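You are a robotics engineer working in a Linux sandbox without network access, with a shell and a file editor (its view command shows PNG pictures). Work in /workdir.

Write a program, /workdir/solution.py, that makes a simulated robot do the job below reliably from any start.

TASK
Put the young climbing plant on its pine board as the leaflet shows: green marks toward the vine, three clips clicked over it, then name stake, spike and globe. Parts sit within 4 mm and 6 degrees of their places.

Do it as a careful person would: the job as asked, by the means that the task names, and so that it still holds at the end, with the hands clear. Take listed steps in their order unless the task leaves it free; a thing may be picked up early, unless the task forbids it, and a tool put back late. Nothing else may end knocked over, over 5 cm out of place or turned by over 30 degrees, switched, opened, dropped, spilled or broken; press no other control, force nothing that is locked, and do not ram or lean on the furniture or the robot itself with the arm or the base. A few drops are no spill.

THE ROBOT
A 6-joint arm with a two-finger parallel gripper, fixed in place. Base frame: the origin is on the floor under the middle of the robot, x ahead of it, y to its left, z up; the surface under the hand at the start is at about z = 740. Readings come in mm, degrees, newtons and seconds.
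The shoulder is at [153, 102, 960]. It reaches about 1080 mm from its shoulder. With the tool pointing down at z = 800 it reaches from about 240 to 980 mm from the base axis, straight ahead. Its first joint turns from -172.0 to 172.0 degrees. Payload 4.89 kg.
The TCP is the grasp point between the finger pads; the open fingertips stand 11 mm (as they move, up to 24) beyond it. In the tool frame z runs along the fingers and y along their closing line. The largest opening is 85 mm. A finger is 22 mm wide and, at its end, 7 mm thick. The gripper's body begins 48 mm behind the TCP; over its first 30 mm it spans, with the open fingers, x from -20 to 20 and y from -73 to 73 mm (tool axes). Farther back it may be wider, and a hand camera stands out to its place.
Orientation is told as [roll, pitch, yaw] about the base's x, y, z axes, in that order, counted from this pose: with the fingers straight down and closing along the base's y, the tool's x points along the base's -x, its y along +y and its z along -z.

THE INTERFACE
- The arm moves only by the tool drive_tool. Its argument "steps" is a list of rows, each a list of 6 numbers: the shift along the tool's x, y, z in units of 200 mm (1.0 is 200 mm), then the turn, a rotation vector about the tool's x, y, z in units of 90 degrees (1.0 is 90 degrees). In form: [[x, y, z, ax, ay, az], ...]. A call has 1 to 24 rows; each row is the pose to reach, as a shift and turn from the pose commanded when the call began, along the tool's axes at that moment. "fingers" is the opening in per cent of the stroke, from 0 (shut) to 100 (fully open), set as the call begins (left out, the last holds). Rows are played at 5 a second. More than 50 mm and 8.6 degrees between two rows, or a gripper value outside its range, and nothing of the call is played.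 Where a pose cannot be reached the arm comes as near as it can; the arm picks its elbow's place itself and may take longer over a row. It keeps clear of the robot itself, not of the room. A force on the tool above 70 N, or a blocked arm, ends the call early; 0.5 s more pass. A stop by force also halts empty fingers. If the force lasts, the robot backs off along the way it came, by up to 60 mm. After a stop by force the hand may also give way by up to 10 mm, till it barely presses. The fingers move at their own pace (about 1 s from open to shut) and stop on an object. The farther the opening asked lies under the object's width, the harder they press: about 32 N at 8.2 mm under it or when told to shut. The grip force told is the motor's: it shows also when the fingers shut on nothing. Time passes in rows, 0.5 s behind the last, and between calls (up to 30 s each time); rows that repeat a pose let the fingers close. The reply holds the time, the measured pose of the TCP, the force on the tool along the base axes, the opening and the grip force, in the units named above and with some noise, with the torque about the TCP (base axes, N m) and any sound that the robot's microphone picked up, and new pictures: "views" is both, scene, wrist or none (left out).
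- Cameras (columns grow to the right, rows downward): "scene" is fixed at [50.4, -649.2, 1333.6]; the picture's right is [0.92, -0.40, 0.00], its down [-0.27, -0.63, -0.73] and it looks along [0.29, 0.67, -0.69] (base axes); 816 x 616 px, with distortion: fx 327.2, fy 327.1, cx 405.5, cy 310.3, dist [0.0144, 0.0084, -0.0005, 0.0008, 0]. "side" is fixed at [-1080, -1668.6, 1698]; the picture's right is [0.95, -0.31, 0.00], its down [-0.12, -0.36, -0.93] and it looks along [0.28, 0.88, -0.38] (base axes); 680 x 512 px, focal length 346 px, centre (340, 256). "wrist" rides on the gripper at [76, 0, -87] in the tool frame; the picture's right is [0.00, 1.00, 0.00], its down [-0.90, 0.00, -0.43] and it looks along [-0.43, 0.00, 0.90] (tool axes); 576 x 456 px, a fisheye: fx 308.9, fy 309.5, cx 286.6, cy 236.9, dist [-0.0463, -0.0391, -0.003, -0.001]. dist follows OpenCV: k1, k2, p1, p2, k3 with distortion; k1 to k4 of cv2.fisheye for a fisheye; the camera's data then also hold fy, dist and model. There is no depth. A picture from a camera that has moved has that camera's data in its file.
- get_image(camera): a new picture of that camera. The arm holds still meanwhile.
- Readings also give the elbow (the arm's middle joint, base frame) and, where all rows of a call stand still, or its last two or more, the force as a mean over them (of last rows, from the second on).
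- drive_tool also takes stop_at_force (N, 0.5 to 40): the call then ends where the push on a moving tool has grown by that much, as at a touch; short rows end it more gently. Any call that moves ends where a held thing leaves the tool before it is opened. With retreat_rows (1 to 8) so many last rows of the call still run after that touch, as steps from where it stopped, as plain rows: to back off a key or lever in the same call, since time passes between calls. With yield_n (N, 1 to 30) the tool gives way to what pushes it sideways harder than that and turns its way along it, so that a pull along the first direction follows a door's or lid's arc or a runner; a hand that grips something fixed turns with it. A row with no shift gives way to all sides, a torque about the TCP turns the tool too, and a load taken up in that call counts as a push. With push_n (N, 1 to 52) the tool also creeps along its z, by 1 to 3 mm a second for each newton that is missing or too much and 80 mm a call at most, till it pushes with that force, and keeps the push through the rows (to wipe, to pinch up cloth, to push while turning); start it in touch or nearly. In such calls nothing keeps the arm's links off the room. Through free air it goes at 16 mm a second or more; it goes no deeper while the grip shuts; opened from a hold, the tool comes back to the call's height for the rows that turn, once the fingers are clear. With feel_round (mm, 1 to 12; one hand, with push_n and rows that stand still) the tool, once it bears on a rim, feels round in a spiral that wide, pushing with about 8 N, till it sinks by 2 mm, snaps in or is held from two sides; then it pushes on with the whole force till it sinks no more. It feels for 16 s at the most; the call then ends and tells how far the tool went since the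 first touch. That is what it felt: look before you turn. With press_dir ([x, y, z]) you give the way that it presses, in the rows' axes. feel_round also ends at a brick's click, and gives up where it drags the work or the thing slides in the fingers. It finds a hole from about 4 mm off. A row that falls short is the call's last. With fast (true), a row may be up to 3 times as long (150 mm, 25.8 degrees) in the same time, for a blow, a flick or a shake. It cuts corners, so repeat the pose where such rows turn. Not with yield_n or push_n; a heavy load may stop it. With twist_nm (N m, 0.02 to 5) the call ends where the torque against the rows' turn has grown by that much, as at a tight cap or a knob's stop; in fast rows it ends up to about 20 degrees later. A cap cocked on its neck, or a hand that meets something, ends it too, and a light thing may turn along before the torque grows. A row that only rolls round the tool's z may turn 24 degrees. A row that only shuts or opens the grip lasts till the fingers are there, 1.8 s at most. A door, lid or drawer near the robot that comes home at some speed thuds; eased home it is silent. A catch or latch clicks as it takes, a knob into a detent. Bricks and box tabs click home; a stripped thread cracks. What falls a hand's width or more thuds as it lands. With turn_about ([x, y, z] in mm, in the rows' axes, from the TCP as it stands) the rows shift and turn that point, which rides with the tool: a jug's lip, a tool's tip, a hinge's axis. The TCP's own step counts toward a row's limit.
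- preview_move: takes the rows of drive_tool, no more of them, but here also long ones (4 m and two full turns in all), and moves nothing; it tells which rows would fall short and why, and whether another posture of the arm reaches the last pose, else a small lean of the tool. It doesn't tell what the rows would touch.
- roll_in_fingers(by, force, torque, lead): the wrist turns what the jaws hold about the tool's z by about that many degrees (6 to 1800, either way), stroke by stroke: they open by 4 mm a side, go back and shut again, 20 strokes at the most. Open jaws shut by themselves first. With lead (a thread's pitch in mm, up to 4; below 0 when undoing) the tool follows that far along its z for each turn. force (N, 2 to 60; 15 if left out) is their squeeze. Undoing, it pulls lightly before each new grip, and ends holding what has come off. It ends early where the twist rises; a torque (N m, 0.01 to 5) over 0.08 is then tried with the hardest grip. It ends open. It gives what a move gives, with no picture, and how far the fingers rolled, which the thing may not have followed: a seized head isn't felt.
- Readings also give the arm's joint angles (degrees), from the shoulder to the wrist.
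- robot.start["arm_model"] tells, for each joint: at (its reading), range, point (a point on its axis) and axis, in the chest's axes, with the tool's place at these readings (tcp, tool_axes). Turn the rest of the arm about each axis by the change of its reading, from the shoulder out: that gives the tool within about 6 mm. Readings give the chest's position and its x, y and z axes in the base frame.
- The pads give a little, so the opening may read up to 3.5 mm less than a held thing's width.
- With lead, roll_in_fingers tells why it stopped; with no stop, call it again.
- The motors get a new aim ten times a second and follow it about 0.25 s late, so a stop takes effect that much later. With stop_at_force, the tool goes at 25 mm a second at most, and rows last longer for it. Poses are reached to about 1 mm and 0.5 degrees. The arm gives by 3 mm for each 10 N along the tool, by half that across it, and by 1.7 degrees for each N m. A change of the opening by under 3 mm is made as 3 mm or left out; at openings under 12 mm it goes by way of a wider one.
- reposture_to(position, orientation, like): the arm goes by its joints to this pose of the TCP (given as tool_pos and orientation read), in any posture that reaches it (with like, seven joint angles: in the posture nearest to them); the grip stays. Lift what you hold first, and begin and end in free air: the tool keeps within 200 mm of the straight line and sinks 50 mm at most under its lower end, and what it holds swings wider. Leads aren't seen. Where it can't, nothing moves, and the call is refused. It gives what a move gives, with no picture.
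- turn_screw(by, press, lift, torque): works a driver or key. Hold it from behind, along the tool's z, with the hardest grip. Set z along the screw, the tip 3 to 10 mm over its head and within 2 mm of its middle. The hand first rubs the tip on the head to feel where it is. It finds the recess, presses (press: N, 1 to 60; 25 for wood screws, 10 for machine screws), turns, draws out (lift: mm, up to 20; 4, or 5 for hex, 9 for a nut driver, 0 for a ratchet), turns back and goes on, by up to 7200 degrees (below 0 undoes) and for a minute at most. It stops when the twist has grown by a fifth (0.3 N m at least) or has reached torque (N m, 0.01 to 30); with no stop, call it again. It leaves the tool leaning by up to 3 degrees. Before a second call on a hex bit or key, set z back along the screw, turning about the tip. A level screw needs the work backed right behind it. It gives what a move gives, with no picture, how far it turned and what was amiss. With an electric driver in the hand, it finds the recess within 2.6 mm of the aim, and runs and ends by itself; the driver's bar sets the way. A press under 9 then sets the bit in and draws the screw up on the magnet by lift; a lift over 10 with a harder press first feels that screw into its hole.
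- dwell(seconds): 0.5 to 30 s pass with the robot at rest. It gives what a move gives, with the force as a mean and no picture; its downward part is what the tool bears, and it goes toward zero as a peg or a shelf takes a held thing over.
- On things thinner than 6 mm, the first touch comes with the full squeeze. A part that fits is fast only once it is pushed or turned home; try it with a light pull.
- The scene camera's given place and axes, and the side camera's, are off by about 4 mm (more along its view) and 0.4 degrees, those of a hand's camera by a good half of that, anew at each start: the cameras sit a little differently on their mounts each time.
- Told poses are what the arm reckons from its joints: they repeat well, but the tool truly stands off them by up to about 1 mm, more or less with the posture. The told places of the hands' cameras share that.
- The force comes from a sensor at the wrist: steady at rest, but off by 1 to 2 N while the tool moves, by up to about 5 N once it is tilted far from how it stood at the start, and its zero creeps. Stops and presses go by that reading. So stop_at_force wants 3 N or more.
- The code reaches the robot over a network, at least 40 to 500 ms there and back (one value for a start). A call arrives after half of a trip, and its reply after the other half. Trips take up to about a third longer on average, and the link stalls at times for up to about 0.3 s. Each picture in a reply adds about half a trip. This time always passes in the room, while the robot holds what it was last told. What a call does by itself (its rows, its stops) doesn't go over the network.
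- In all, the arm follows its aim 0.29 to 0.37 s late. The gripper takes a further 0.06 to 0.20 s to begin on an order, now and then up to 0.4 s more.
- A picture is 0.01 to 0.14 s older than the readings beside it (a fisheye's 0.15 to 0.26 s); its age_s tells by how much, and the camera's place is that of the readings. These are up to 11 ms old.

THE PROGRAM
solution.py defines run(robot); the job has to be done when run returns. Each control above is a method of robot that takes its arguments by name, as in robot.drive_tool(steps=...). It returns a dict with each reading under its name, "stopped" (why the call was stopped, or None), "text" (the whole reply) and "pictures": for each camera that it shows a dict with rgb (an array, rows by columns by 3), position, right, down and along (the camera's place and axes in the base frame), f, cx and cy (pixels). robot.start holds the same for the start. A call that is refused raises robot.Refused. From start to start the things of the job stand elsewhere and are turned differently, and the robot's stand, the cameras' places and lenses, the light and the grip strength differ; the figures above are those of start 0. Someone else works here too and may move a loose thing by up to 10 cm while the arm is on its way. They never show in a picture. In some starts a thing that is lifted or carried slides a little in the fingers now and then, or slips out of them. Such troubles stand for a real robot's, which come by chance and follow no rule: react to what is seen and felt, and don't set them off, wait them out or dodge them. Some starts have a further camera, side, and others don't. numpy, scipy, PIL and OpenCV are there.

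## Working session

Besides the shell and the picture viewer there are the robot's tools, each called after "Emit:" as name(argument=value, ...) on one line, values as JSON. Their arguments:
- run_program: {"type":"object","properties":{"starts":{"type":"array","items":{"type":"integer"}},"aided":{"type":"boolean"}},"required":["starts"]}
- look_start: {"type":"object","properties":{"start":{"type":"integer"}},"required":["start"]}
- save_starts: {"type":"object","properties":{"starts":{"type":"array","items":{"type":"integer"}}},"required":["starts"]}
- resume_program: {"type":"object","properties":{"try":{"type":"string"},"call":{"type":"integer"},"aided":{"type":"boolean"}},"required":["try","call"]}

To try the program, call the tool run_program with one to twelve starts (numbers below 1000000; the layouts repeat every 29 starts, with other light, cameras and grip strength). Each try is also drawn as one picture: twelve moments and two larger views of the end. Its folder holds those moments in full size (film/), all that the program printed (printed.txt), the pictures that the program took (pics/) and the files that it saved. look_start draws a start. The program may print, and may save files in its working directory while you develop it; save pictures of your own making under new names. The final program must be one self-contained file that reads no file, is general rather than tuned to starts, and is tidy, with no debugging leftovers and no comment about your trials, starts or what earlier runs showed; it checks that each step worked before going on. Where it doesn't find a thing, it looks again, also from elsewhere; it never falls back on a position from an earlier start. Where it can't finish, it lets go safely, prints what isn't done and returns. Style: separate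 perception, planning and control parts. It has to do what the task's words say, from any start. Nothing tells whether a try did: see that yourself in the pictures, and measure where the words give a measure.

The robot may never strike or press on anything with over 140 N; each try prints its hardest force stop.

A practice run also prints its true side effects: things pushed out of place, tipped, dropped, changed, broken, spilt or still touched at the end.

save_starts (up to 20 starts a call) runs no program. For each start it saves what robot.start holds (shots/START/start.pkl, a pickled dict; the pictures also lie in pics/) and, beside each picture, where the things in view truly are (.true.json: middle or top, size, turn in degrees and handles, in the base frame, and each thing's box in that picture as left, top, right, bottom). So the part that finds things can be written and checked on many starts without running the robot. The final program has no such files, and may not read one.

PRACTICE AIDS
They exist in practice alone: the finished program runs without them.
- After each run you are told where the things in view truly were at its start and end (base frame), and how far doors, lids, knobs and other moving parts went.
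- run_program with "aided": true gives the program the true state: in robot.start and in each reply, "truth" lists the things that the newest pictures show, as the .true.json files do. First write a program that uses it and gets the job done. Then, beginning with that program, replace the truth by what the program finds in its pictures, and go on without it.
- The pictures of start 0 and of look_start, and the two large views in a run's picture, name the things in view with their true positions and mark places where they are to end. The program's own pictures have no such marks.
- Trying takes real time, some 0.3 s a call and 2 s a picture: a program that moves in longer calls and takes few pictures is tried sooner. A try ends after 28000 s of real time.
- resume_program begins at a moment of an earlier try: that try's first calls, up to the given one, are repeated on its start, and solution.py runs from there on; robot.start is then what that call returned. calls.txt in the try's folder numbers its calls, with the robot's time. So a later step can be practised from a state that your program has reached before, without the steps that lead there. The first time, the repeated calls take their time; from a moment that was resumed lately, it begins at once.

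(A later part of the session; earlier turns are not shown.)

```bash
cd /workdir; cat src/35* src/36*
```

```text
# ======================================================================================
# Perception: searching the bench
# ======================================================================================

def mirrored(points):
    return np.vstack([points, np.multiply(points, (1, -1, 1))])


def along_board(levels, side):
    return mirrored([(-6, side, level) for level in levels])


# Clues to a part: a material, points of the part that should show it, and points that should not.
PLAIN_STRETCHES = (10, 25, 70, 115, 180, 250, 320, 370, 393)
SPIKE_CORE = [(0, 0, z) for z in (12, 26, 40, 58, 66, 74)]
CLUES = {
    "pot": [("soil", ring_points(62, SOIL, 12), ring_points(92, SOIL, 12)),
            ("hole", np.vstack([ring_points(17, SOIL, 6, (-16, 0)), mirrored([(30, 10, SOIL), (30, 3, SOIL)]),
                                ring_points(6, SOIL, 3, (-28.6, -47.2)), [(-30, 47.2, SOIL)]]),
             mirrored([(-54, 12, SOIL), (50, 12, SOIL), (30, 36, SOIL), (0, 45, SOIL)]))],
    "board": [("plastic", along_board(NOTCHES, 6), along_board(np.add.outer(NOTCHES, (-15, 15)).ravel(), 6)),
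              ("pale", along_board(PLAIN_STRETCHES, 5), along_board(PLAIN_STRETCHES, 24)),
              ("pale", along_board((8, 392), 3), along_board((-12, 412), 3))],
    "plant": [("dark", ring_points(16, 50, 6, (-4, 0)), ring_points(38, 50, 8)),
              ("green", [(36, 0, z) for z in (110, 150, 190)] + [leaf_lines(leaf)[0][4] for leaf in LEAVES],
               mirrored([(36, 18, 130), (36, 20, 200), (-10, 0, 50)]))],
    "clip": [("plastic", mirrored([(-18, 3, 7), (-12, 3, 7), (-6, 3, 7), (-3, 11, 7), (3, 13, 7), (11, 15, 7), (18, 15, 7)]),
              mirrored([(8, 3, 7), (17, 6, 7), (-16, 14, 7), (-28, 2, 7), (28, 14, 7), (8, 24, 7)]))],
    "stake": [("pale", mirrored([(0, 19, 84), (0, 19, 64), (0, 8, 84), (0, 2, 50), (0, 2, 30), (0, 2, 10)]),
               mirrored([(0, 30, 74), (0, 12, 95), (0, 16, 52), (0, 13, 30), (0, 12, 8), (0, 2, -7)]))],
    "spike": [("clay", np.vstack([ring_points(12, 78, 8), SPIKE_CORE[:3]]), ring_points(24, 70, 8)),
              ("hole", ring_points(3, 78, 3), ring_points(12.5, 78, 8))],
    "lying spike": [(material, SPIKE_CORE + [(0, 9, 66), (0, -9, 66)],
                     mirrored([(0, 14, 12), (0, 19, 40), (0, 23, 66), (0, 5, 87)])) for material in ("clay", "red")],
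    "globe": [("blue", np.vstack([ring_points(17, 72, 8), [(0, 0, 72), (0, 0, 15), (0, 0, 35)]]), ring_points(33, 72, 8))],
}
# The ways a part can rest on the bench: its pose, the steps of heading worth trying, and its clues.
RESTS = {
    "pot": [(Pose(), 7.5, CLUES["pot"])],
    "board": [(Pose((-200, 0, 18), rot_y(90)), 2.0, CLUES["board"])],
    "plant": [(Pose(), 6.0, CLUES["plant"])],
    "clip": [(Pose((0, 0, 7)), 7.5, CLUES["clip"])],
    "stake": [(Pose((-44, 0, 1), rot_y(90)), 6.0, CLUES["stake"])],
    "spike": [(Pose(), 360, CLUES["spike"]), (Pose((-39, 0, 4), rot_y(79)), 7.5, CLUES["lying spike"])],
    "globe": [(Pose(), 360, CLUES["globe"]), (Pose((-48, 0, 5), rot_y(75)), 7.5, CLUES["globe"])],
}


def ground(spots):
    """The bench's height under points given in the mat's frame, eased over the mat's edge."""
    return -MAT_THICK * ramp((np.abs(spots[..., :2]) - MAT_HALF).max(axis=-1), -6, 14)


class Chart:
    """A patch of the bench seen from above, pieced together from several views."""

    def __init__(self, views, frame, middle, half, step, stepped=True):
        self.views, self.frame, self.step = views, frame, step
        axes = [np.arange(m - h, m + h + step / 2, step) for m, h in zip(middle, half)]
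        self.spots = np.stack(np.meshgrid(*axes, [0.0], indexing="ij"), axis=-1)[:, :, 0]
        if stepped:
            self.spots[..., 2] = ground(self.spots)
        self._shades = {}

    def layer(self, rule, height):
        """The mean of a rule over the views at a height above the bench, and where there was any view."""
        if height not in self._shades:
            points, self._shades[height] = self.frame(self.spots + height * Z).astype(np.float32), []
            for view in self.views:
                local = view.pose.local(points)
                pixels = view.pixels(local)
                weight = (view.read(view.open_area, pixels) > 0.9) * (300 / np.linalg.norm(local, axis=-1)) ** 3
                self._shades[height].append((view.shade(view.read(view.rgb, pixels)), weight.astype(np.float32)))
        total = sum(weight for _, weight in self._shades[height])
        return sum(rule(*shade) * weight for shade, weight in self._shades[height]) / (total + 1e-6), total > 0

    def shifted(self, layer, by):
        """For each spot, the layer's value at a given offset from it."""
        move = np.array([[1, 0, -round(by[1] / self.step)], [0, 1, -round(by[0] / self.step)]], np.float32)
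        return cv2.warpAffine(layer, move, layer.shape[::-1], flags=cv2.INTER_NEAREST)

    def guesses(self, kind, count):
        """The likeliest poses of a part for each way it can rest, with their scores, best first."""
        layers, options = {}, []
        for rest, turn, clues in RESTS[kind]:
            best = np.full(self.spots.shape[:2], -np.inf, np.float32)
            yaws = np.zeros_like(best)
            for yaw in np.arange(0, 360, turn):
                score = np.zeros_like(best)
                for material, inside, outside in clues:
                    for points, sign in ((inside, 1), (outside, -1)):
                        for point in rest(points) @ rot_z(yaw).T:
                            key = material, 6 * round(max(point[2], 0) / 6)
                            if key not in layers:
                                layers[key] = self.layer(MATERIALS[material], key[1])[0].astype(np.float32)
                            score += self.shifted(layers[key], point) * (sign / len(points) / len(clues))
                yaws[score > best] = yaw
                best = np.maximum(best, score)
            for _ in range(count):
                index = np.unravel_index(np.argmax(best), best.shape)
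                spot = self.spots[index]
                options.append((float(best[index]), self.frame @ Pose.upright(*spot, yaws[index]) @ rest))
                best[np.linalg.norm(self.spots - spot, axis=-1) < 16] = -np.inf
        return sorted(options, key=lambda option: -option[0])


def find_mat(views):
    """The pose of the grey mat on the wooden bench, x away from the robot, and how much of its rim shows."""
    chart = Chart(views, Pose((0, 0, MAT_TOP)), (450, 0), (800, 1200), 8.0, stepped=False)
    warmth, seen = chart.layer(lambda light, warm, green: warm, 0)
    warmth, seen = warmth.astype(np.float32), seen.astype(np.float32)
    corners = np.array([(1, 1), (-1, 1), (-1, -1), (1, -1), (1, 1)]) * MAT_HALF
    rim = spaced(corners, 45.0)[:-1]
    outward = np.sign(rim) * (np.abs(rim) >= np.subtract(MAT_HALF, 1))
    best = (-math.inf, None)
    for yaw in np.arange(0, 180, 1.5):
        turn, score = rot_z(yaw)[:2, :2], 0.0
        for inner, outer in zip((rim - 16 * outward) @ turn.T, (rim + 12 * outward) @ turn.T):
            step = np.clip(chart.shifted(warmth, outer) - chart.shifted(warmth, inner), -0.2, 0.2)
            score = score + step * chart.shifted(seen, inner) * chart.shifted(seen, outer) / (0.2 * len(rim))
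        index = np.unravel_index(np.argmax(score), score.shape)
        if score[index] > best[0]:
            centre = chart.frame(chart.spots[index])
            best = float(score[index]), Pose.upright(*centre, yaw if heading(yaw) @ centre > 0 else yaw - 180)
    return best[1], best[0]


def colour_cast(views, mat):
    """The tint that the camera gives to the grey mat."""
    points, shades = mat(box_points((-140, -400, 0), (140, 400, 0), 20.0))[None], []
    for view in views:
        pixels = view.project(points)
        shades.append(np.log(view.read(view.rgb, pixels)[view.read(view.open_area, pixels) > 0.9] + 14))
    shades = np.vstack(shades)
    return np.median(shades - shades.mean(axis=1, keepdims=True), axis=0)


# What a part looks like in any pose: a material, and points well inside the stretches that show it.
CORES = {
    "board": [("pale", mirrored([(0, 9, level) for level in range(12, 400, 20) if np.abs(np.subtract(NOTCHES, level)).min() > 10])),
              ("plastic", [(-6, side, notch) for notch in NOTCHES for side in (-6, 0, 6)])],
    "plant": [("dark", turned([(14, 12), (17, 30), (17, 45)], 4)),
              ("green", np.vstack([spaced(VINE[1:], 25.0)] + [line[[3, 5, 8]] * 0.7 + 0.3 * leaf_lines(leaf)[0][[3, 5, 8]]
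                                                              for leaf in LEAVES for line in leaf_lines(leaf)[1:]]))],
    "clip": [("plastic", extruded(mirrored([(-19, 4, 0), (-11, 4, 0), (-5, 9, 0), (2, 14.5, 0), (11, 15, 0), (19, 15, 0)])[:, :2], -5, 5))],
    "stake": [("pale", mirrored([(0, 20, 85), (0, 20, 63), (0, 7, 85), (0, 7, 63)] + [(0, 3, z) for z in (50, 35, 20, 6)]))],
    "spike": [("clay", turned([(1, 4), (4, 20), (7, 40), (12, 60), (12, 75)], 4))],
    "globe": [("blue", turned([(3, 4), (3, 20), (3, 38), (12, 57), (19, 72), (12, 87)], 4))],
}


class Volume:
    """A box of space, carved from several views into the spots that may hold a material."""

    def __init__(self, views, frame, low, high, step, things):
        self.views, self.frame, self.low, self.step, self.things = views, frame, np.array(low, float), step, things
        axes = [np.arange(a, b + step, step, dtype=np.float32) for a, b in zip(low, high)]
        self.size = np.array([len(axis) for axis in axes])
        self.spots = np.stack(np.meshgrid(*axes, indexing="ij"), axis=-1).reshape(self.size[0], -1, 3)

    def carve(self, material):
        """The spots that at least two views show in a material and no view, or one of many, shows otherwise."""
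        seen, shown = np.zeros((2,) + self.spots.shape[:2], np.uint8)
        for view in self.views:
            eye = self.frame.inverse() @ view.pose
            local = (self.spots - eye.p.astype(np.float32)) @ eye.R.astype(np.float32)
            pixels = view.pixels(local)
            blur = 2 * round(0.5 * self.step * view.focal[0] / np.median(local[::8, ::8, 2])) + 1
            likeness = cv2.dilate(MATERIALS[material](*view.shade(view.rgb)).astype(np.float32), np.ones((blur, blur)))
            visible = np.linalg.norm(local, axis=-1) < view.read(view.free_depth(self.things), pixels)
            seen += visible
            shown += visible & (view.read(likeness, pixels) > 0.45)
        return ((shown >= 2) & (shown >= seen - (seen > 3)) & (self.spots[..., 2] > ground(self.spots) - self.step)).reshape(self.size)

    def guesses(self, kind, count, random):
        """Poses of a part that fit into the carved spots, with their scores, best first."""
        solids = [self.carve(material) for material, _ in CORES[kind]]
        if not solids[0].any():
            return []
        fields = [ndimage.distance_transform_edt(~solid, self.step).astype(np.float32) if solid.any() else None for solid in solids]
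        centre, reach = np.mean(CORES[kind][0][1], axis=0), SHAPES[kind].reach

        def costs(places, turns, cap):
            total = 0.0
            for field, (_, points) in zip(fields, CORES[kind]):
                if field is not None:
                    spots = places[:, None] + np.einsum("nij,kj->nki", turns, np.subtract(points, centre))
                    gaps = ndimage.map_coordinates(field, np.moveaxis(spots - self.low, -1, 0) / self.step, order=1, cval=cap)
                    total = total + np.minimum(gaps, cap).mean(axis=1) / cap / len(fields)
            return total

        filled = self.spots.reshape(-1, 3)[solids[0].ravel()]
        places = filled[random.integers(len(filled), size=30000)].astype(float)
        turns = Rotation.random(len(places), random).as_matrix()
        for swing, keep in ((15, 1500), (12, 700), (9, 400), (7, 300), (5, 200), (4, 150), (3, 100), (2, 100)):
            cap = max(2.5 * self.step, reach * swing / 40)
            kept = np.argsort(costs(places, turns, cap))[:keep]
            places, turns = places[kept], turns[kept]
            least = costs(places, turns, cap)
            for _ in range(10):
                other_places = places + random.normal(size=places.shape) * max(reach * swing / 250, 0.7)
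                other_turns = Rotation.from_rotvec(random.normal(size=places.shape) * swing * 0.6, degrees=True).as_matrix() @ turns
                other = costs(other_places, other_turns, cap)
                better = other < least
                places[better], turns[better], least[better] = other_places[better], other_turns[better], other[better]
        options = []
        for k in np.argsort(least):
            pose = self.frame @ Pose(places[k], turns[k]) @ Pose(-centre)
            if len(options) < count and all(np.any(np.greater(pose.gap_to(other), (8, 12))) for _, other in options):
                options.append((1 - least[k], pose))
        return options
```

```bash
cd /workdir; cat src/37*
```

```text
# ======================================================================================
# Perception: what is believed of the parts
# ======================================================================================

# The share of a part's edges that a picture has to show.
CONVINCING = {"pot": 0.55, "board": 0.5, "plant": 0.45, "clip": 0.55, "stake": 0.55, "spike": 0.55, "globe": 0.55}
# How far a part in the pot may stray along and about its own axes.
PLAY = {"board": (0.8, 0.8, 0.4, 0.8, 0.8, 0.6), "plant": (1.0, 1.0, 2.0, 1.0, 0.3, 4.0), "clip": (2.5, 1.0, 1.0, 2, 2, 3),
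        "stake": (0.5, 0.5, 0.3, 0.7, 1.0, 2.0), "spike": (0.4, 0.4, 0.8, 0.7, 0.7, 0.01), "globe": (0.6, 0.6, 1.0, 1.5, 1.5, 0.01)}


def convincing(name, sighting):
    """Whether the newest view of a sighting bears it out."""
    return sighting.counts[-1] >= 12 and sighting.shares[-1] >= CONVINCING[kind_of(name)]


def unspun(pose):
    """The pose of a round part without the turn about its own axis, which can't be seen."""
    yaw = bearing(pose.R[:, 2])
    return Pose(pose.p, rot_z(yaw) @ rot_y(pose.tilt) @ rot_z(-yaw if pose.tilt < 30 else 0))


class Scene:
    """The believed poses of the mat and the parts, and of the part in the hand."""

    def __init__(self):
        self.mat = None
        self.poses = {}
        self.potted = []
        self.held, self.hold = None, None

    @property
    def loose(self):
        return {name: pose for name, pose in self.poses.items() if name not in self.potted}

    def screens(self, name=None):
        """The things that may hide a part."""
        things = [(SHAPES[kind_of(other)], pose) for other, pose in self.poses.items() if other != name]
        return things + [(SHAPES["holders"], self.mat)]

    def in_sight(self, name, eye, target):
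        return not any(shape.hides(pose.local(eye), pose.local([target]))[0] for shape, pose in self.screens(name))

    def centre(self, name):
        return self.poses[name](SHAPES[kind_of(name)].centre)

    def landmark(self, name):
        """The point of a part that is best looked at."""
        return self.poses[name]({"pot": (0, 0, SOIL), "plant": (15, 0, 70)}.get(name, SHAPES[kind_of(name)].centre))

    def place(self, name, pose):
        """Notes a part's pose; it takes along what has been put into it."""
        for other in [other for other in self.potted if parent_of(other) == name]:
            self.place(other, pose @ self.poses[name].inverse() @ self.poses[other])
        self.poses[name] = unspun(pose) if name in ROUND else pose

    def swap(self, one, other):
        self.poses[one], self.poses[other] = self.poses[other], self.poses[one]

    def lifted(self, name, hold):
        self.held, self.hold = name, hold
        self.forget(name)

    def released(self, pose, potted=False):
        """Notes where the held part was let go; None where that is unknown."""
        if pose is not None:
            self.place(self.held, pose)
        self.potted += [self.held] * potted
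        self.held, self.hold = None, None

    def forget(self, name):
        del self.poses[name]
        self.potted = [other for other in self.potted if other != name]

    def fit_mat(self, views, slack):
        freedom = (15, 15, 0.01, 0.01, 0.01, 2)
        self.mat = fit_shape(SHAPES["mat"], views, self.mat, freedom, self.screens(), slack).pose

    def shows(self, name, view):
        """The share of a part's edges that a view shows at its believed pose; 0 where it is hardly in view."""
        matches = Matches(view, SHAPES[kind_of(name)], self.poses[name], self.screens(name), 3)
        return matches.share() if matches.count >= 15 else 0.0

    def fit(self, name, views, guess, freedom, slack=4.0, frame=None):
        return fit_shape(SHAPES[kind_of(name)], views, guess, freedom, self.screens(name), slack, frame)

    def fit_resting(self, name, views, guess, slack=5.0):
        """Fits a part that rests on the bench, level if that explains the views, else at any slant."""
        kind = kind_of(name)
        pivot = Pose(guess.p if guess.tilt < 30 else guess(SHAPES[kind].centre))
        beside = (np.abs(self.mat.local(pivot.p)[:2]) - MAT_HALF).max()
        if guess.tilt > 30 or kind == "stake":
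            best = self.fit(name, views, guess, (6, 6, 1.0, 3, 3, 8), slack, pivot)
        else:
            height = MAT_TOP - MAT_THICK * (beside > 0) + RESTS[kind][0][0].p[2]
            level = Pose.upright(*guess.p[:2], height, guess.yaw)
            best = self.fit(name, views, level, (8, 8, 0.4, 0.1, 0.1, 8), slack, Pose(level.p))
        on_edge = kind == "clip" and beside > -25
        if name != "pot" and (best.share < 0.65 or on_edge):
            for start in (guess, best.pose):
                other = self.fit(name, views, start, (8, 8, 4, 10, 10, 8) if kind != "board" else (8, 8, 6, 2, 2, 8), slack, pivot)
                best = other if other.share > best.share + (0.03 if on_edge else 0.12) else best
        return best

    def track(self, name, views, slack=5.0):
        """Refits a part near its believed pose. False where the newest view doesn't show it there."""
        guess = self.poses[name]
        if name in self.potted:
            sighting = self.fit(name, views, guess if name == "plant" else seat_of(name, self.poses), PLAY[kind_of(name)], slack)
        else:
            sighting = self.fit_resting(name, views, guess, slack)
        if name == "pot" and self.potted:
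            steady = self.fit(name, views, guess, (1.5, 1.5, 0.1, 0.02, 0.02, 0.4), min(slack, 3.0))
            sighting = sighting if sighting.count > 90 and sighting.share > steady.share + 0.1 else steady
        if convincing(name, sighting):
            self.place(name, sighting.pose)
        return convincing(name, sighting)

    def find(self, name, views, near=None, doubt=0.1):
        """Searches the whole bench, or the surroundings of a point, for a part; `doubt` raises the bar."""
        kind = kind_of(name)
        middle, half = ((35, 0), (225, 560)) if near is None else (self.mat.local(near)[:2], (170, 170))
        reach = SHAPES[kind].reach
        chart = Chart(views, self.mat, middle, np.add(half, 0 if near is None else reach), 2.5)
        guesses = [(score, guess) for score, guess in chart.guesses(kind, 8 if kind == "clip" else 3) if score > 0.25]
        if kind == "stake":
            guesses.insert(0, (0.6, self.mat @ STAKE_IN_HOLDER))
        if name == "pot" and self.potted:
            guesses += [(score, Pose(guess.p, self.poses["pot"].R)) for score, guess in guesses]
        best = (0.0, None)
        for score, guess in guesses:
            if score + 1 > best[0] and not self._taken(name, guess):
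                sighting = self.fit_resting(name, views, guess, 7.0)
                if sighting.count >= 15 and sighting.share >= CONVINCING[kind] + doubt and not self._taken(name, sighting.pose):
                    best = max(best, (score + sighting.share, sighting.pose), key=lambda option: option[0])
            if best[0] > 1.5:
                break
        if best[1] is not None:
            self.place(name, best[1])
        return best[1] is not None

    def _taken(self, name, pose):
        """Whether another part is already known to be there."""
        centre = pose(SHAPES[kind_of(name)].centre)
        return any(np.linalg.norm(self.centre(other) - centre) < 18 for other in self.poses if other != name)

    def follow(self, view, but=None):
        """Looks for the small loose parts that are no longer where this view should show them."""
        for name in [name for name in self.loose if name != but and name in CLIPS + ROUND]:
            matches = Matches(view, SHAPES[kind_of(name)], self.poses[name], self.screens(name), 3)
            near = np.linalg.norm(self.centre(name) - view.pose.p) < 400
            if near and matches.count >= 30 and matches.share() < 0.3 and not self.track(name, [view]):
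                self.find(name, [view], self.centre(name), doubt=0.25)

    def weigh(self, view):
        """Refits the part in the hand, which may have slid. False where the view doesn't show it there."""
        shape, guess = SHAPES[kind_of(self.held)], view.tool @ self.hold
        frame = view.tool @ Pose((0, 0, 14))
        best = fit_shape(shape, [view], guess, np.ones(6), slack=0.0)
        near = fit_shape(shape, [view], guess, (1.0, 0.3, 1.0, 0.7, 1.0, 0.7), slack=2.5, frame=frame)
        best = near if near.share > best.share + 0.04 else best
        if best.share < 0.75:
            floor = best.share + 0.15
            for tilt in (0, -8, 8):
                start = frame.nudged((0, 0, 0, 0, tilt, 0)) @ frame.inverse() @ guess
                other = fit_shape(shape, [view], start, (8, 0.6, 8, 2, 12, 2), slack=9.0, frame=frame)
                best = other if other.share > max(floor, best.share) else best
        if convincing(self.held, best):
            self.hold = view.tool.inverse() @ best.pose
        view.screens.append((shape, view.tool @ self.hold))
        return convincing(self.held, best)
```

```bash
cd /workdir; cat src/40* src/45*
```

```text
# ======================================================================================
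# Planning: the arm's kinematics and the hand's shape
# ======================================================================================

class Kinematics:
    """Closed-form kinematics of the arm in its elbow-up posture."""

    UPPER, FORE, SIDE, WRIST, TOOL = 425.0, 392.1, 134.0, 100.0, 242.1
    LOW = np.array([-160.0, -80.0, 9.0, -55.0, 10.0, -170.0])
    HIGH = np.array([160.0, 100.0, 161.0, 268.0, 162.0, 170.0])
    RADII = np.array([85.0, 65.0, 50.0, 46.0, 46.0, 45.0])

    def __init__(self, start):
        self.hub = np.array(start["chest position"], float) + start["arm_model"]["point"][0]

    def joints(self, pose, give=0.0):
        """The joint angles for a pose of the TCP, or None where it is out of reach even with the limits widened by `give`."""
        along = pose.R[:, 2]
        wrist = pose.p - self.TOOL * along - self.hub
        if flat(wrist) < self.SIDE + 40 - give:
            return None
        q1 = bearing(wrist) - math.degrees(math.asin(self.SIDE / flat(wrist)))
        out, left = heading(q1), heading(q1 + 90)
        q5 = math.degrees(math.acos(np.clip(along @ left, -1, 1)))
        pitch = math.atan2(-(along @ out), -along[2])
        r = wrist @ out - self.WRIST * math.cos(pitch)
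        h = wrist[2] + self.WRIST * math.sin(pitch)
        cosine = (r * r + h * h - self.UPPER ** 2 - self.FORE ** 2) / (2 * self.UPPER * self.FORE)
        if abs(cosine) > 1 + give / 1000:
            return None
        cosine = min(cosine, 1.0)
        q3 = math.acos(cosine)
        q2 = math.atan2(r, h) - math.atan2(self.FORE * math.sin(q3), self.UPPER + self.FORE * cosine)
        pivot = out * math.cos(pitch) - Z * math.sin(pitch)
        q6 = math.atan2(pose.R[:, 1] @ pivot, -(pose.R[:, 0] @ pivot))
        q = np.array([q1, math.degrees(q2), math.degrees(q3), math.degrees(q2 + q3 - pitch), q5, math.degrees(q6)])
        return q if np.all(q >= self.LOW - give) and np.all(q <= self.HIGH + give) else None

    def _chain(self, q):
        out, left = heading(q[0]), heading(q[0] + 90)
        q2, q3, q4, q5 = np.radians(q[1:5])
        elbow = self.hub + self.UPPER * (out * math.sin(q2) + Z * math.cos(q2))
        fore = elbow + self.FORE * (out * math.sin(q2 + q3) + Z * math.cos(q2 + q3))
        pitch = q2 + q3 - q4
        pivot = out * math.cos(pitch) - Z * math.sin(pitch)
        along = -math.sin(q5) * (out * math.sin(pitch) + Z * math.cos(pitch)) + math.cos(q5) * left
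        return left, elbow, fore, pivot, along, fore + self.SIDE * left + self.WRIST * pivot

    def pose(self, q):
        _, _, _, pivot, along, wrist = self._chain(q)
        side = pivot[[1, 2, 0]] * along[[2, 0, 1]] - pivot[[2, 0, 1]] * along[[1, 2, 0]]
        return Pose(wrist + self.TOOL * along, np.array([-pivot, side, along]).T @ rot_z(q[5]))

    def links(self, q):
        """Capsules round the links: base, upper arm, forearm and the three of the wrist."""
        left, elbow, fore, pivot, along, wrist = self._chain(q)
        knuckle = fore + self.SIDE * left
        return Capsules([(self.hub - 260 * Z, self.hub + 20 * Z), (self.hub + 138 * left, elbow + 138 * left),
                         (elbow + 7 * left, fore + 7 * left), (fore - 15 * left, knuckle),
                         (knuckle - 25 * pivot, wrist), (wrist - 25 * along, wrist + 75 * along)], self.RADII)


class Capsules:
    """Line segments, each with a radius."""

    def __init__(self, ends, radii):
        self.ends, self.radii = np.array(ends), radii
        self.starts, self.runs = self.ends[:, 0], self.ends[:, 1] - self.ends[:, 0]
        self.squares = np.sum(self.runs ** 2, axis=1)

    def gaps(self, points):
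        """How far each point lies outside each capsule."""
        along = points @ self.runs.T - np.sum(self.starts * self.runs, axis=1)
        share = np.minimum(np.maximum(along / self.squares, 0), 1)
        direct = np.sum(points ** 2, axis=1)[:, None] - 2 * points @ self.starts.T + np.sum(self.starts ** 2, axis=1)
        return np.sqrt(np.abs(direct - share * (2 * along - share * self.squares))) - self.radii


class Prism:
    """A convex outline in a plane of the tool frame, drawn out to both sides of that plane."""

    def __init__(self, outline, across, half):
        outline = cv2.convexHull(np.array(outline, np.float32))[:, 0].astype(float)
        plane = [axis for axis in range(3) if axis != across]
        edges = np.roll(outline, -1, axis=0) - outline
        normals = unit(np.column_stack([edges[:, 1], -edges[:, 0]]))
        self.normals = np.zeros((len(outline), 3))
        self.normals[:, plane] = normals
        self.offsets = np.sum(normals * outline, axis=1)
        self.across, self.half = across, half
        self.corners = np.zeros((2, len(outline), 3))
        self.corners[:, :, plane] = outline
        self.corners[:, :, across] = [[-half], [half]]
        self.corners = self.corners.reshape(-1, 3)


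def round_bar(a, b, radius):
    """The outline of a flat link with round ends."""
    turn = np.radians(np.arange(0, 360, 45) + 22.5)
    ring = 1.04 * radius * np.column_stack([np.cos(turn), np.sin(turn)])
    return np.vstack([ring + a, ring + b])


class Hand:
    """The gripper and its camera as convex pieces in the tool frame, for one opening."""

    _known = {}

    def __init__(self, opening):
        half = opening / 2
        swing = math.asin((half - 5.7) / 57.5)
        self.tip = self.tip_at(opening)
        knuckle = np.array([half + 7.5, self.tip - 44.5])
        outer = knuckle + (18.0, -6.5)
        drive = math.radians(39.8 - 7.4) - swing
        crank = np.array([30.6 + 31.8 * math.cos(drive), -83.5 + 31.8 * math.sin(drive)])
        pad = [(half, self.tip), (half + 8, self.tip), (half + 14, self.tip - 7),
               (half + 14, self.tip - 38), (half, self.tip - 38)]
        finger = [(np.vstack([round_bar(knuckle, outer, 6.5), [(half + 8, self.tip - 16), (half + 14, self.tip - 16)]]), 13.5),
                  (round_bar(knuckle, (13.2, -77.5), 6.5), 19.5),
                  (round_bar(outer, crank, 7.0), 13.5),
                  (round_bar(crank, (30.6, -83.5), 7.0), 9.0)]
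        self.pads = [Prism(np.array(pad) * (side, 1), 0, 11.0) for side in (-1, 1)]
        self.rest = [Prism(outline * (side, 1), 0, width) for outline, width in finger for side in (-1, 1)]
        self.rest += [Prism([(-20, -50), (20, -50), (43, -78), (43, -100), (-43, -100), (-43, -78)], 0, 20.0),
                      Prism([(-20, -72), (20, -72), (38, -100), (38, -150), (-38, -150), (-38, -100)], 1, 27.0),
                      Prism([(-20, -72), (20, -72), (38, -100), (38, -150), (-38, -150), (-38, -100)], 0, 27.0),
                      Prism([(-57, -79), (-28, -79), (-28, -126), (-57, -126)], 1, 20.0),
                      Prism([(64, -95), (89, -81), (100, -104), (75, -118)], 1, 16.0),
                      Prism([(36, -117), (72, -101), (76, -111), (36, -128)], 1, 7.0)]
        self.camera = self.rest[-2]
        pieces = self.pads + self.rest
        self.normals = np.vstack([piece.normals for piece in pieces])
        self.offsets = np.concatenate([piece.offsets for piece in pieces])
        self.first = np.cumsum([0] + [len(piece.offsets) for piece in pieces[:-1]])
        self.across, self.halves = [piece.across for piece in pieces], np.array([piece.half for piece in pieces])
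        self.pad_corners = np.vstack([piece.corners for piece in self.pads])
        self.corners = np.vstack([piece.corners for piece in pieces])
        self.tips = skin([piece.corners for piece in self.pads], 5.0)
        self.in_view = [piece.corners for piece in self.pads + self.rest[:-2]]

    def shape(self):
        return Shape(coloured("hand", self.in_view))

    @staticmethod
    def tip_at(opening):
        """How far the fingertips stand beyond the TCP."""
        return -33.2 + math.sqrt(57.5 ** 2 - (opening / 2 - 5.7) ** 2)

    @classmethod
    def at(cls, opening):
        key = int(round(np.clip(opening, 0, 85)))
        if key not in cls._known:
            cls._known[key] = cls(key)
        return cls._known[key]

    def distance(self, points):
        """How far points lie outside the hand, never overrated."""
        beside = np.maximum.reduceat(self.normals @ points.T - self.offsets[:, None], self.first)
        above = np.abs(points.T[self.across]) - self.halves[:, None]
        return np.where((beside > 0) & (above > 0), np.sqrt(beside ** 2 + above ** 2), np.maximum(beside, above)).min(axis=0)


# ======================================================================================
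# Planning: obstacles and paths
# ======================================================================================

STAND = (Blob(box_points((-95, -215, 780), (135, 120, 780), 25.0), 22.0)
         .joined(Blob(spaced([(-88, -177, 800), (-88, -177, 1540)], 25.0), 32.0))
         .joined(Blob(box_points((-60, -230, 1530), (20, -150, 1530), 40.0), 70.0)))
BLIND_FLOOR = 1110.0
UNSEEN_FLOORS = {"plant": BLIND_FLOOR, "pot": 890.0, "globe": 855.0, "spike": 840.0}


class Planner:
    """Knows the obstacles, measures the room round the arm and finds paths."""

    FAR = 60.0

    def __init__(self, kinematics):
        self.kin = kinematics
        self.things = {"stand": STAND}
        self.floor = BLIND_FLOOR
        self.mat = None
        self.load = None
        self.random = np.random.default_rng(0)

    def learn(self, scene):
        """Takes its obstacles and its load from the scene; keeps high while a tall part is unaccounted for."""
        self.mat = scene.mat
        self.things = {name: BLOBS[kind_of(name)].placed(pose) for name, pose in scene.poses.items()}
        self.things["stand"] = STAND
        if scene.mat is not None:
            self.things.update({f"holder {k}": blob.placed(scene.mat) for k, blob in enumerate(HOLDER_BLOBS)})
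        self.load = scene.held and BLOBS[kind_of(scene.held)].placed(scene.hold)
        known = set(scene.poses) | {scene.held}
        self.floor = max([MAT_TOP] + [floor for name, floor in UNSEEN_FLOORS.items() if name not in known])

    def supposing(self, load=None, **things):
        """A planner with another load, and with things added or, where given as None, taken away."""
        other = copy.copy(self)
        other.load = load
        other.things = {name: blob for name, blob in {**self.things, **things}.items() if blob is not None}
        return other

    def room(self, pose, opening, ignore=(), q=None, plenty=FAR):
        """The least gap, up to `plenty`, between arm, hand or load and the rest; hand and load may touch what is ignored."""
        q = self.kin.joints(pose) if q is None else q
        if q is None:
            return -math.inf
        hand, links = Hand.at(opening), self.kin.links(q)
        corners = pose(hand.corners)
        load = self.load and self.load.placed(pose)
        least = min(self._room_from_self(links, corners, load, plenty),
                    (links.ends[2:, :, 2].min(axis=1) - links.radii[2:]).min() - self.floor,
                    self._room_from_back(links.ends[2:].reshape(-1, 3)) - 50,
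                    self._room_from_back(np.vstack([corners, load.points]) if load else corners))
        if "floor" not in ignore:
            least = min(least, corners[len(hand.pad_corners):, 2].min() - self.floor, self._height(pose(hand.tips)),
                        self._height(load.points) if load else least)
        middle = pose((15, 0, -70))
        centres = np.array([thing.centre for thing in self.things.values()])
        reaches = np.array([thing.reach for thing in self.things.values()])
        from_arm = links.gaps(centres)[:, 1:].min(axis=1) - reaches
        from_hand = np.linalg.norm(centres - middle, axis=1) - reaches - 115
        from_load = np.linalg.norm(centres - load.centre, axis=1) - reaches - load.reach if load else reaches + self.FAR
        for (name, thing), *bounds in zip(self.things.items(), from_arm, from_hand, from_load):
            if bounds[0] < least:
                least = thing.least(lambda points: links.gaps(points)[:, 1:].min(axis=1), least)
            if bounds[1] < least and name not in ignore:
                least = thing.least(lambda points: hand.distance(pose.local(points)), least)
            if bounds[2] < least and name not in ignore:
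                least = load.least(thing.distance, least)
        return least

    def _height(self, points):
        """How far the lowest of some points is above the mat, or above the bench beside it."""
        if self.floor > MAT_TOP or points[:, 2].min() > MAT_TOP + self.FAR:
            return points[:, 2].min() - self.floor
        local = self.mat.local(points)
        return (local[:, 2] + np.clip((np.abs(local[:, :2]) - MAT_HALF).max(axis=1) - 2, 0, MAT_THICK)).min()

    def _room_from_back(self, points):
        """The gap to the strip behind the mat, where the leaflet stands, and to the wall and its shelf."""
        if self.mat is None:
            return math.inf
        depth, _, height = self.mat.local(points).T
        leaflet = np.maximum(0.81 * (200 - depth) + 0.58 * height, height - 280)
        shelf = np.maximum(250 - depth, 700 - height)
        return min(leaflet.min(), shelf.min(), 440 - depth.max())

    @staticmethod
    def _room_from_self(links, corners, load, plenty):
        """The gap from hand, wrist and load to the base and the long links."""
        gaps = [links.gaps(corners)[:, :3].min(), links.gaps(links.ends[4:].reshape(-1, 3))[:, :2].min() - 46]
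        if load:
            gaps.append(load.least(lambda points: links.gaps(points)[:, :5].min(axis=1), plenty))
        return min(min(gaps) + 10, plenty)

    def room_along(self, poses, opening, ignore=(), enough=-math.inf):
        """The least room on straight lines through the poses; gives up once it is under `enough`."""
        least = self.FAR
        for a, b in zip(poses, poses[1:]):
            for pose in [a] + a.steps_to(b, 6):
                least = self.room(pose, opening, ignore, plenty=least)
                if least < enough:
                    return least
        return least

    def path(self, start, goal, opening, margin=22.0):
        """Poses from start to goal that keep clear of everything, each with its room, or None."""
        qa, qb = self.kin.joints(start, give=20), self.kin.joints(goal)
        if qa is None or qb is None:
            return None
        ends = [(start, self.room(start, opening, q=qa)), (goal, self.room(goal, opening))]

        def clear(q):
            pose = self.kin.pose(q)
            wanted = min([margin] + [0.8 * room - 1 + 0.1 * np.linalg.norm(pose.p - end.p) for end, room in ends])
            return pose.R[2, 2] < 0.3 and self.room(pose, opening, q=q, plenty=wanted) >= wanted

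        def free(a, b):
            count = self._steps(a, b, 14.0)
            order = sorted(range(1, count + 1), key=lambda k: -(k & -k))
            return all(clear(a + (b - a) * k / count) for k in order)

        corners = [qa, qb] if free(qa, qb) else self._detour(qa, qb, clear, free)
        if corners is None:
            return None
        dense = []
        for a, b in zip(corners, corners[1:]):
            count = self._steps(a, b, 5.0)
            dense += [a + (b - a) * k / count for k in range(1, count + 1)]
        return self._paced(start, dense, opening)

    def _steps(self, a, b, length):
        sweep = np.abs(b - a) @ (13.0, 12.0, 9.0, 5.0, 4.5, 2.0)
        shift, turn = self.kin.pose(a).gap_to(self.kin.pose(b))
        return max(1, math.ceil(max(0.35 * sweep, shift + 2.5 * turn) / length))

    def _detour(self, qa, qb, clear, free):
        """Grows a tree from each end till they meet, then cuts corners."""
        trees = [[(qa, None)], [(qb, None)]]
        weights = np.array([3.0, 3.0, 2.0, 1.0, 1.0, 0.5])

        def trace(tree, index):
            return [] if index is None else trace(tree, tree[index][1]) + [tree[index][0]]

        for attempt in range(1500):
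            spread = np.array([12.0, 14.0, 16.0, 20.0, 20.0, 20.0]) * (0.4 + attempt / 250)
            side = attempt % 2
            share = self.random.random() ** 2
            q = qa + (qb - qa) * (1 - share if side else share) + spread * self.random.normal(size=6)
            if np.any(q < self.kin.LOW) or np.any(q > self.kin.HIGH) or not clear(q):
                continue
            links = []
            for tree in trees:
                nearest = sorted(range(len(tree)), key=lambda k: np.linalg.norm((tree[k][0] - q) * weights))
                links.append(next((k for k in nearest[:2] if free(tree[k][0], q)), None))
            if None not in links:
                corners = trace(trees[0], links[0]) + [q] + trace(trees[1], links[1])[::-1]
                return self._shortened(corners, free)
            for tree, link in zip(trees, links):
                if link is not None:
                    tree.append((q, link))
        return None

    @staticmethod
    def _shortened(corners, free):
        for _ in range(3):
            k = 1
            while k < len(corners) - 1:
                before, after = corners[k - 1], corners[k + 1]
                pulled = 0.6 * corners[k] + 0.2 * (before + after)
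                if free(before, after):
                    del corners[k]
                    continue
                if free(before, pulled) and free(pulled, after):
                    corners[k] = pulled
                k += 1
        return corners

    def _paced(self, start, dense, opening):
        """Thins a dense path out to rows: long ones in the open, short ones near things."""
        rows, last, previous, pace = [], start, None, 1.0
        for k, q in enumerate(dense):
            pose = self.kin.pose(q)
            if k % 3 == 0:
                pace = max(self.room(pose, opening, q=q, plenty=45) / 45, 0.3)
            shift, turn = last.gap_to(pose)
            if previous is not None and (shift > 45 * pace or turn > 8 * pace):
                rows.append(previous)
                last = previous
            previous = pose
        return rows + [previous]
```

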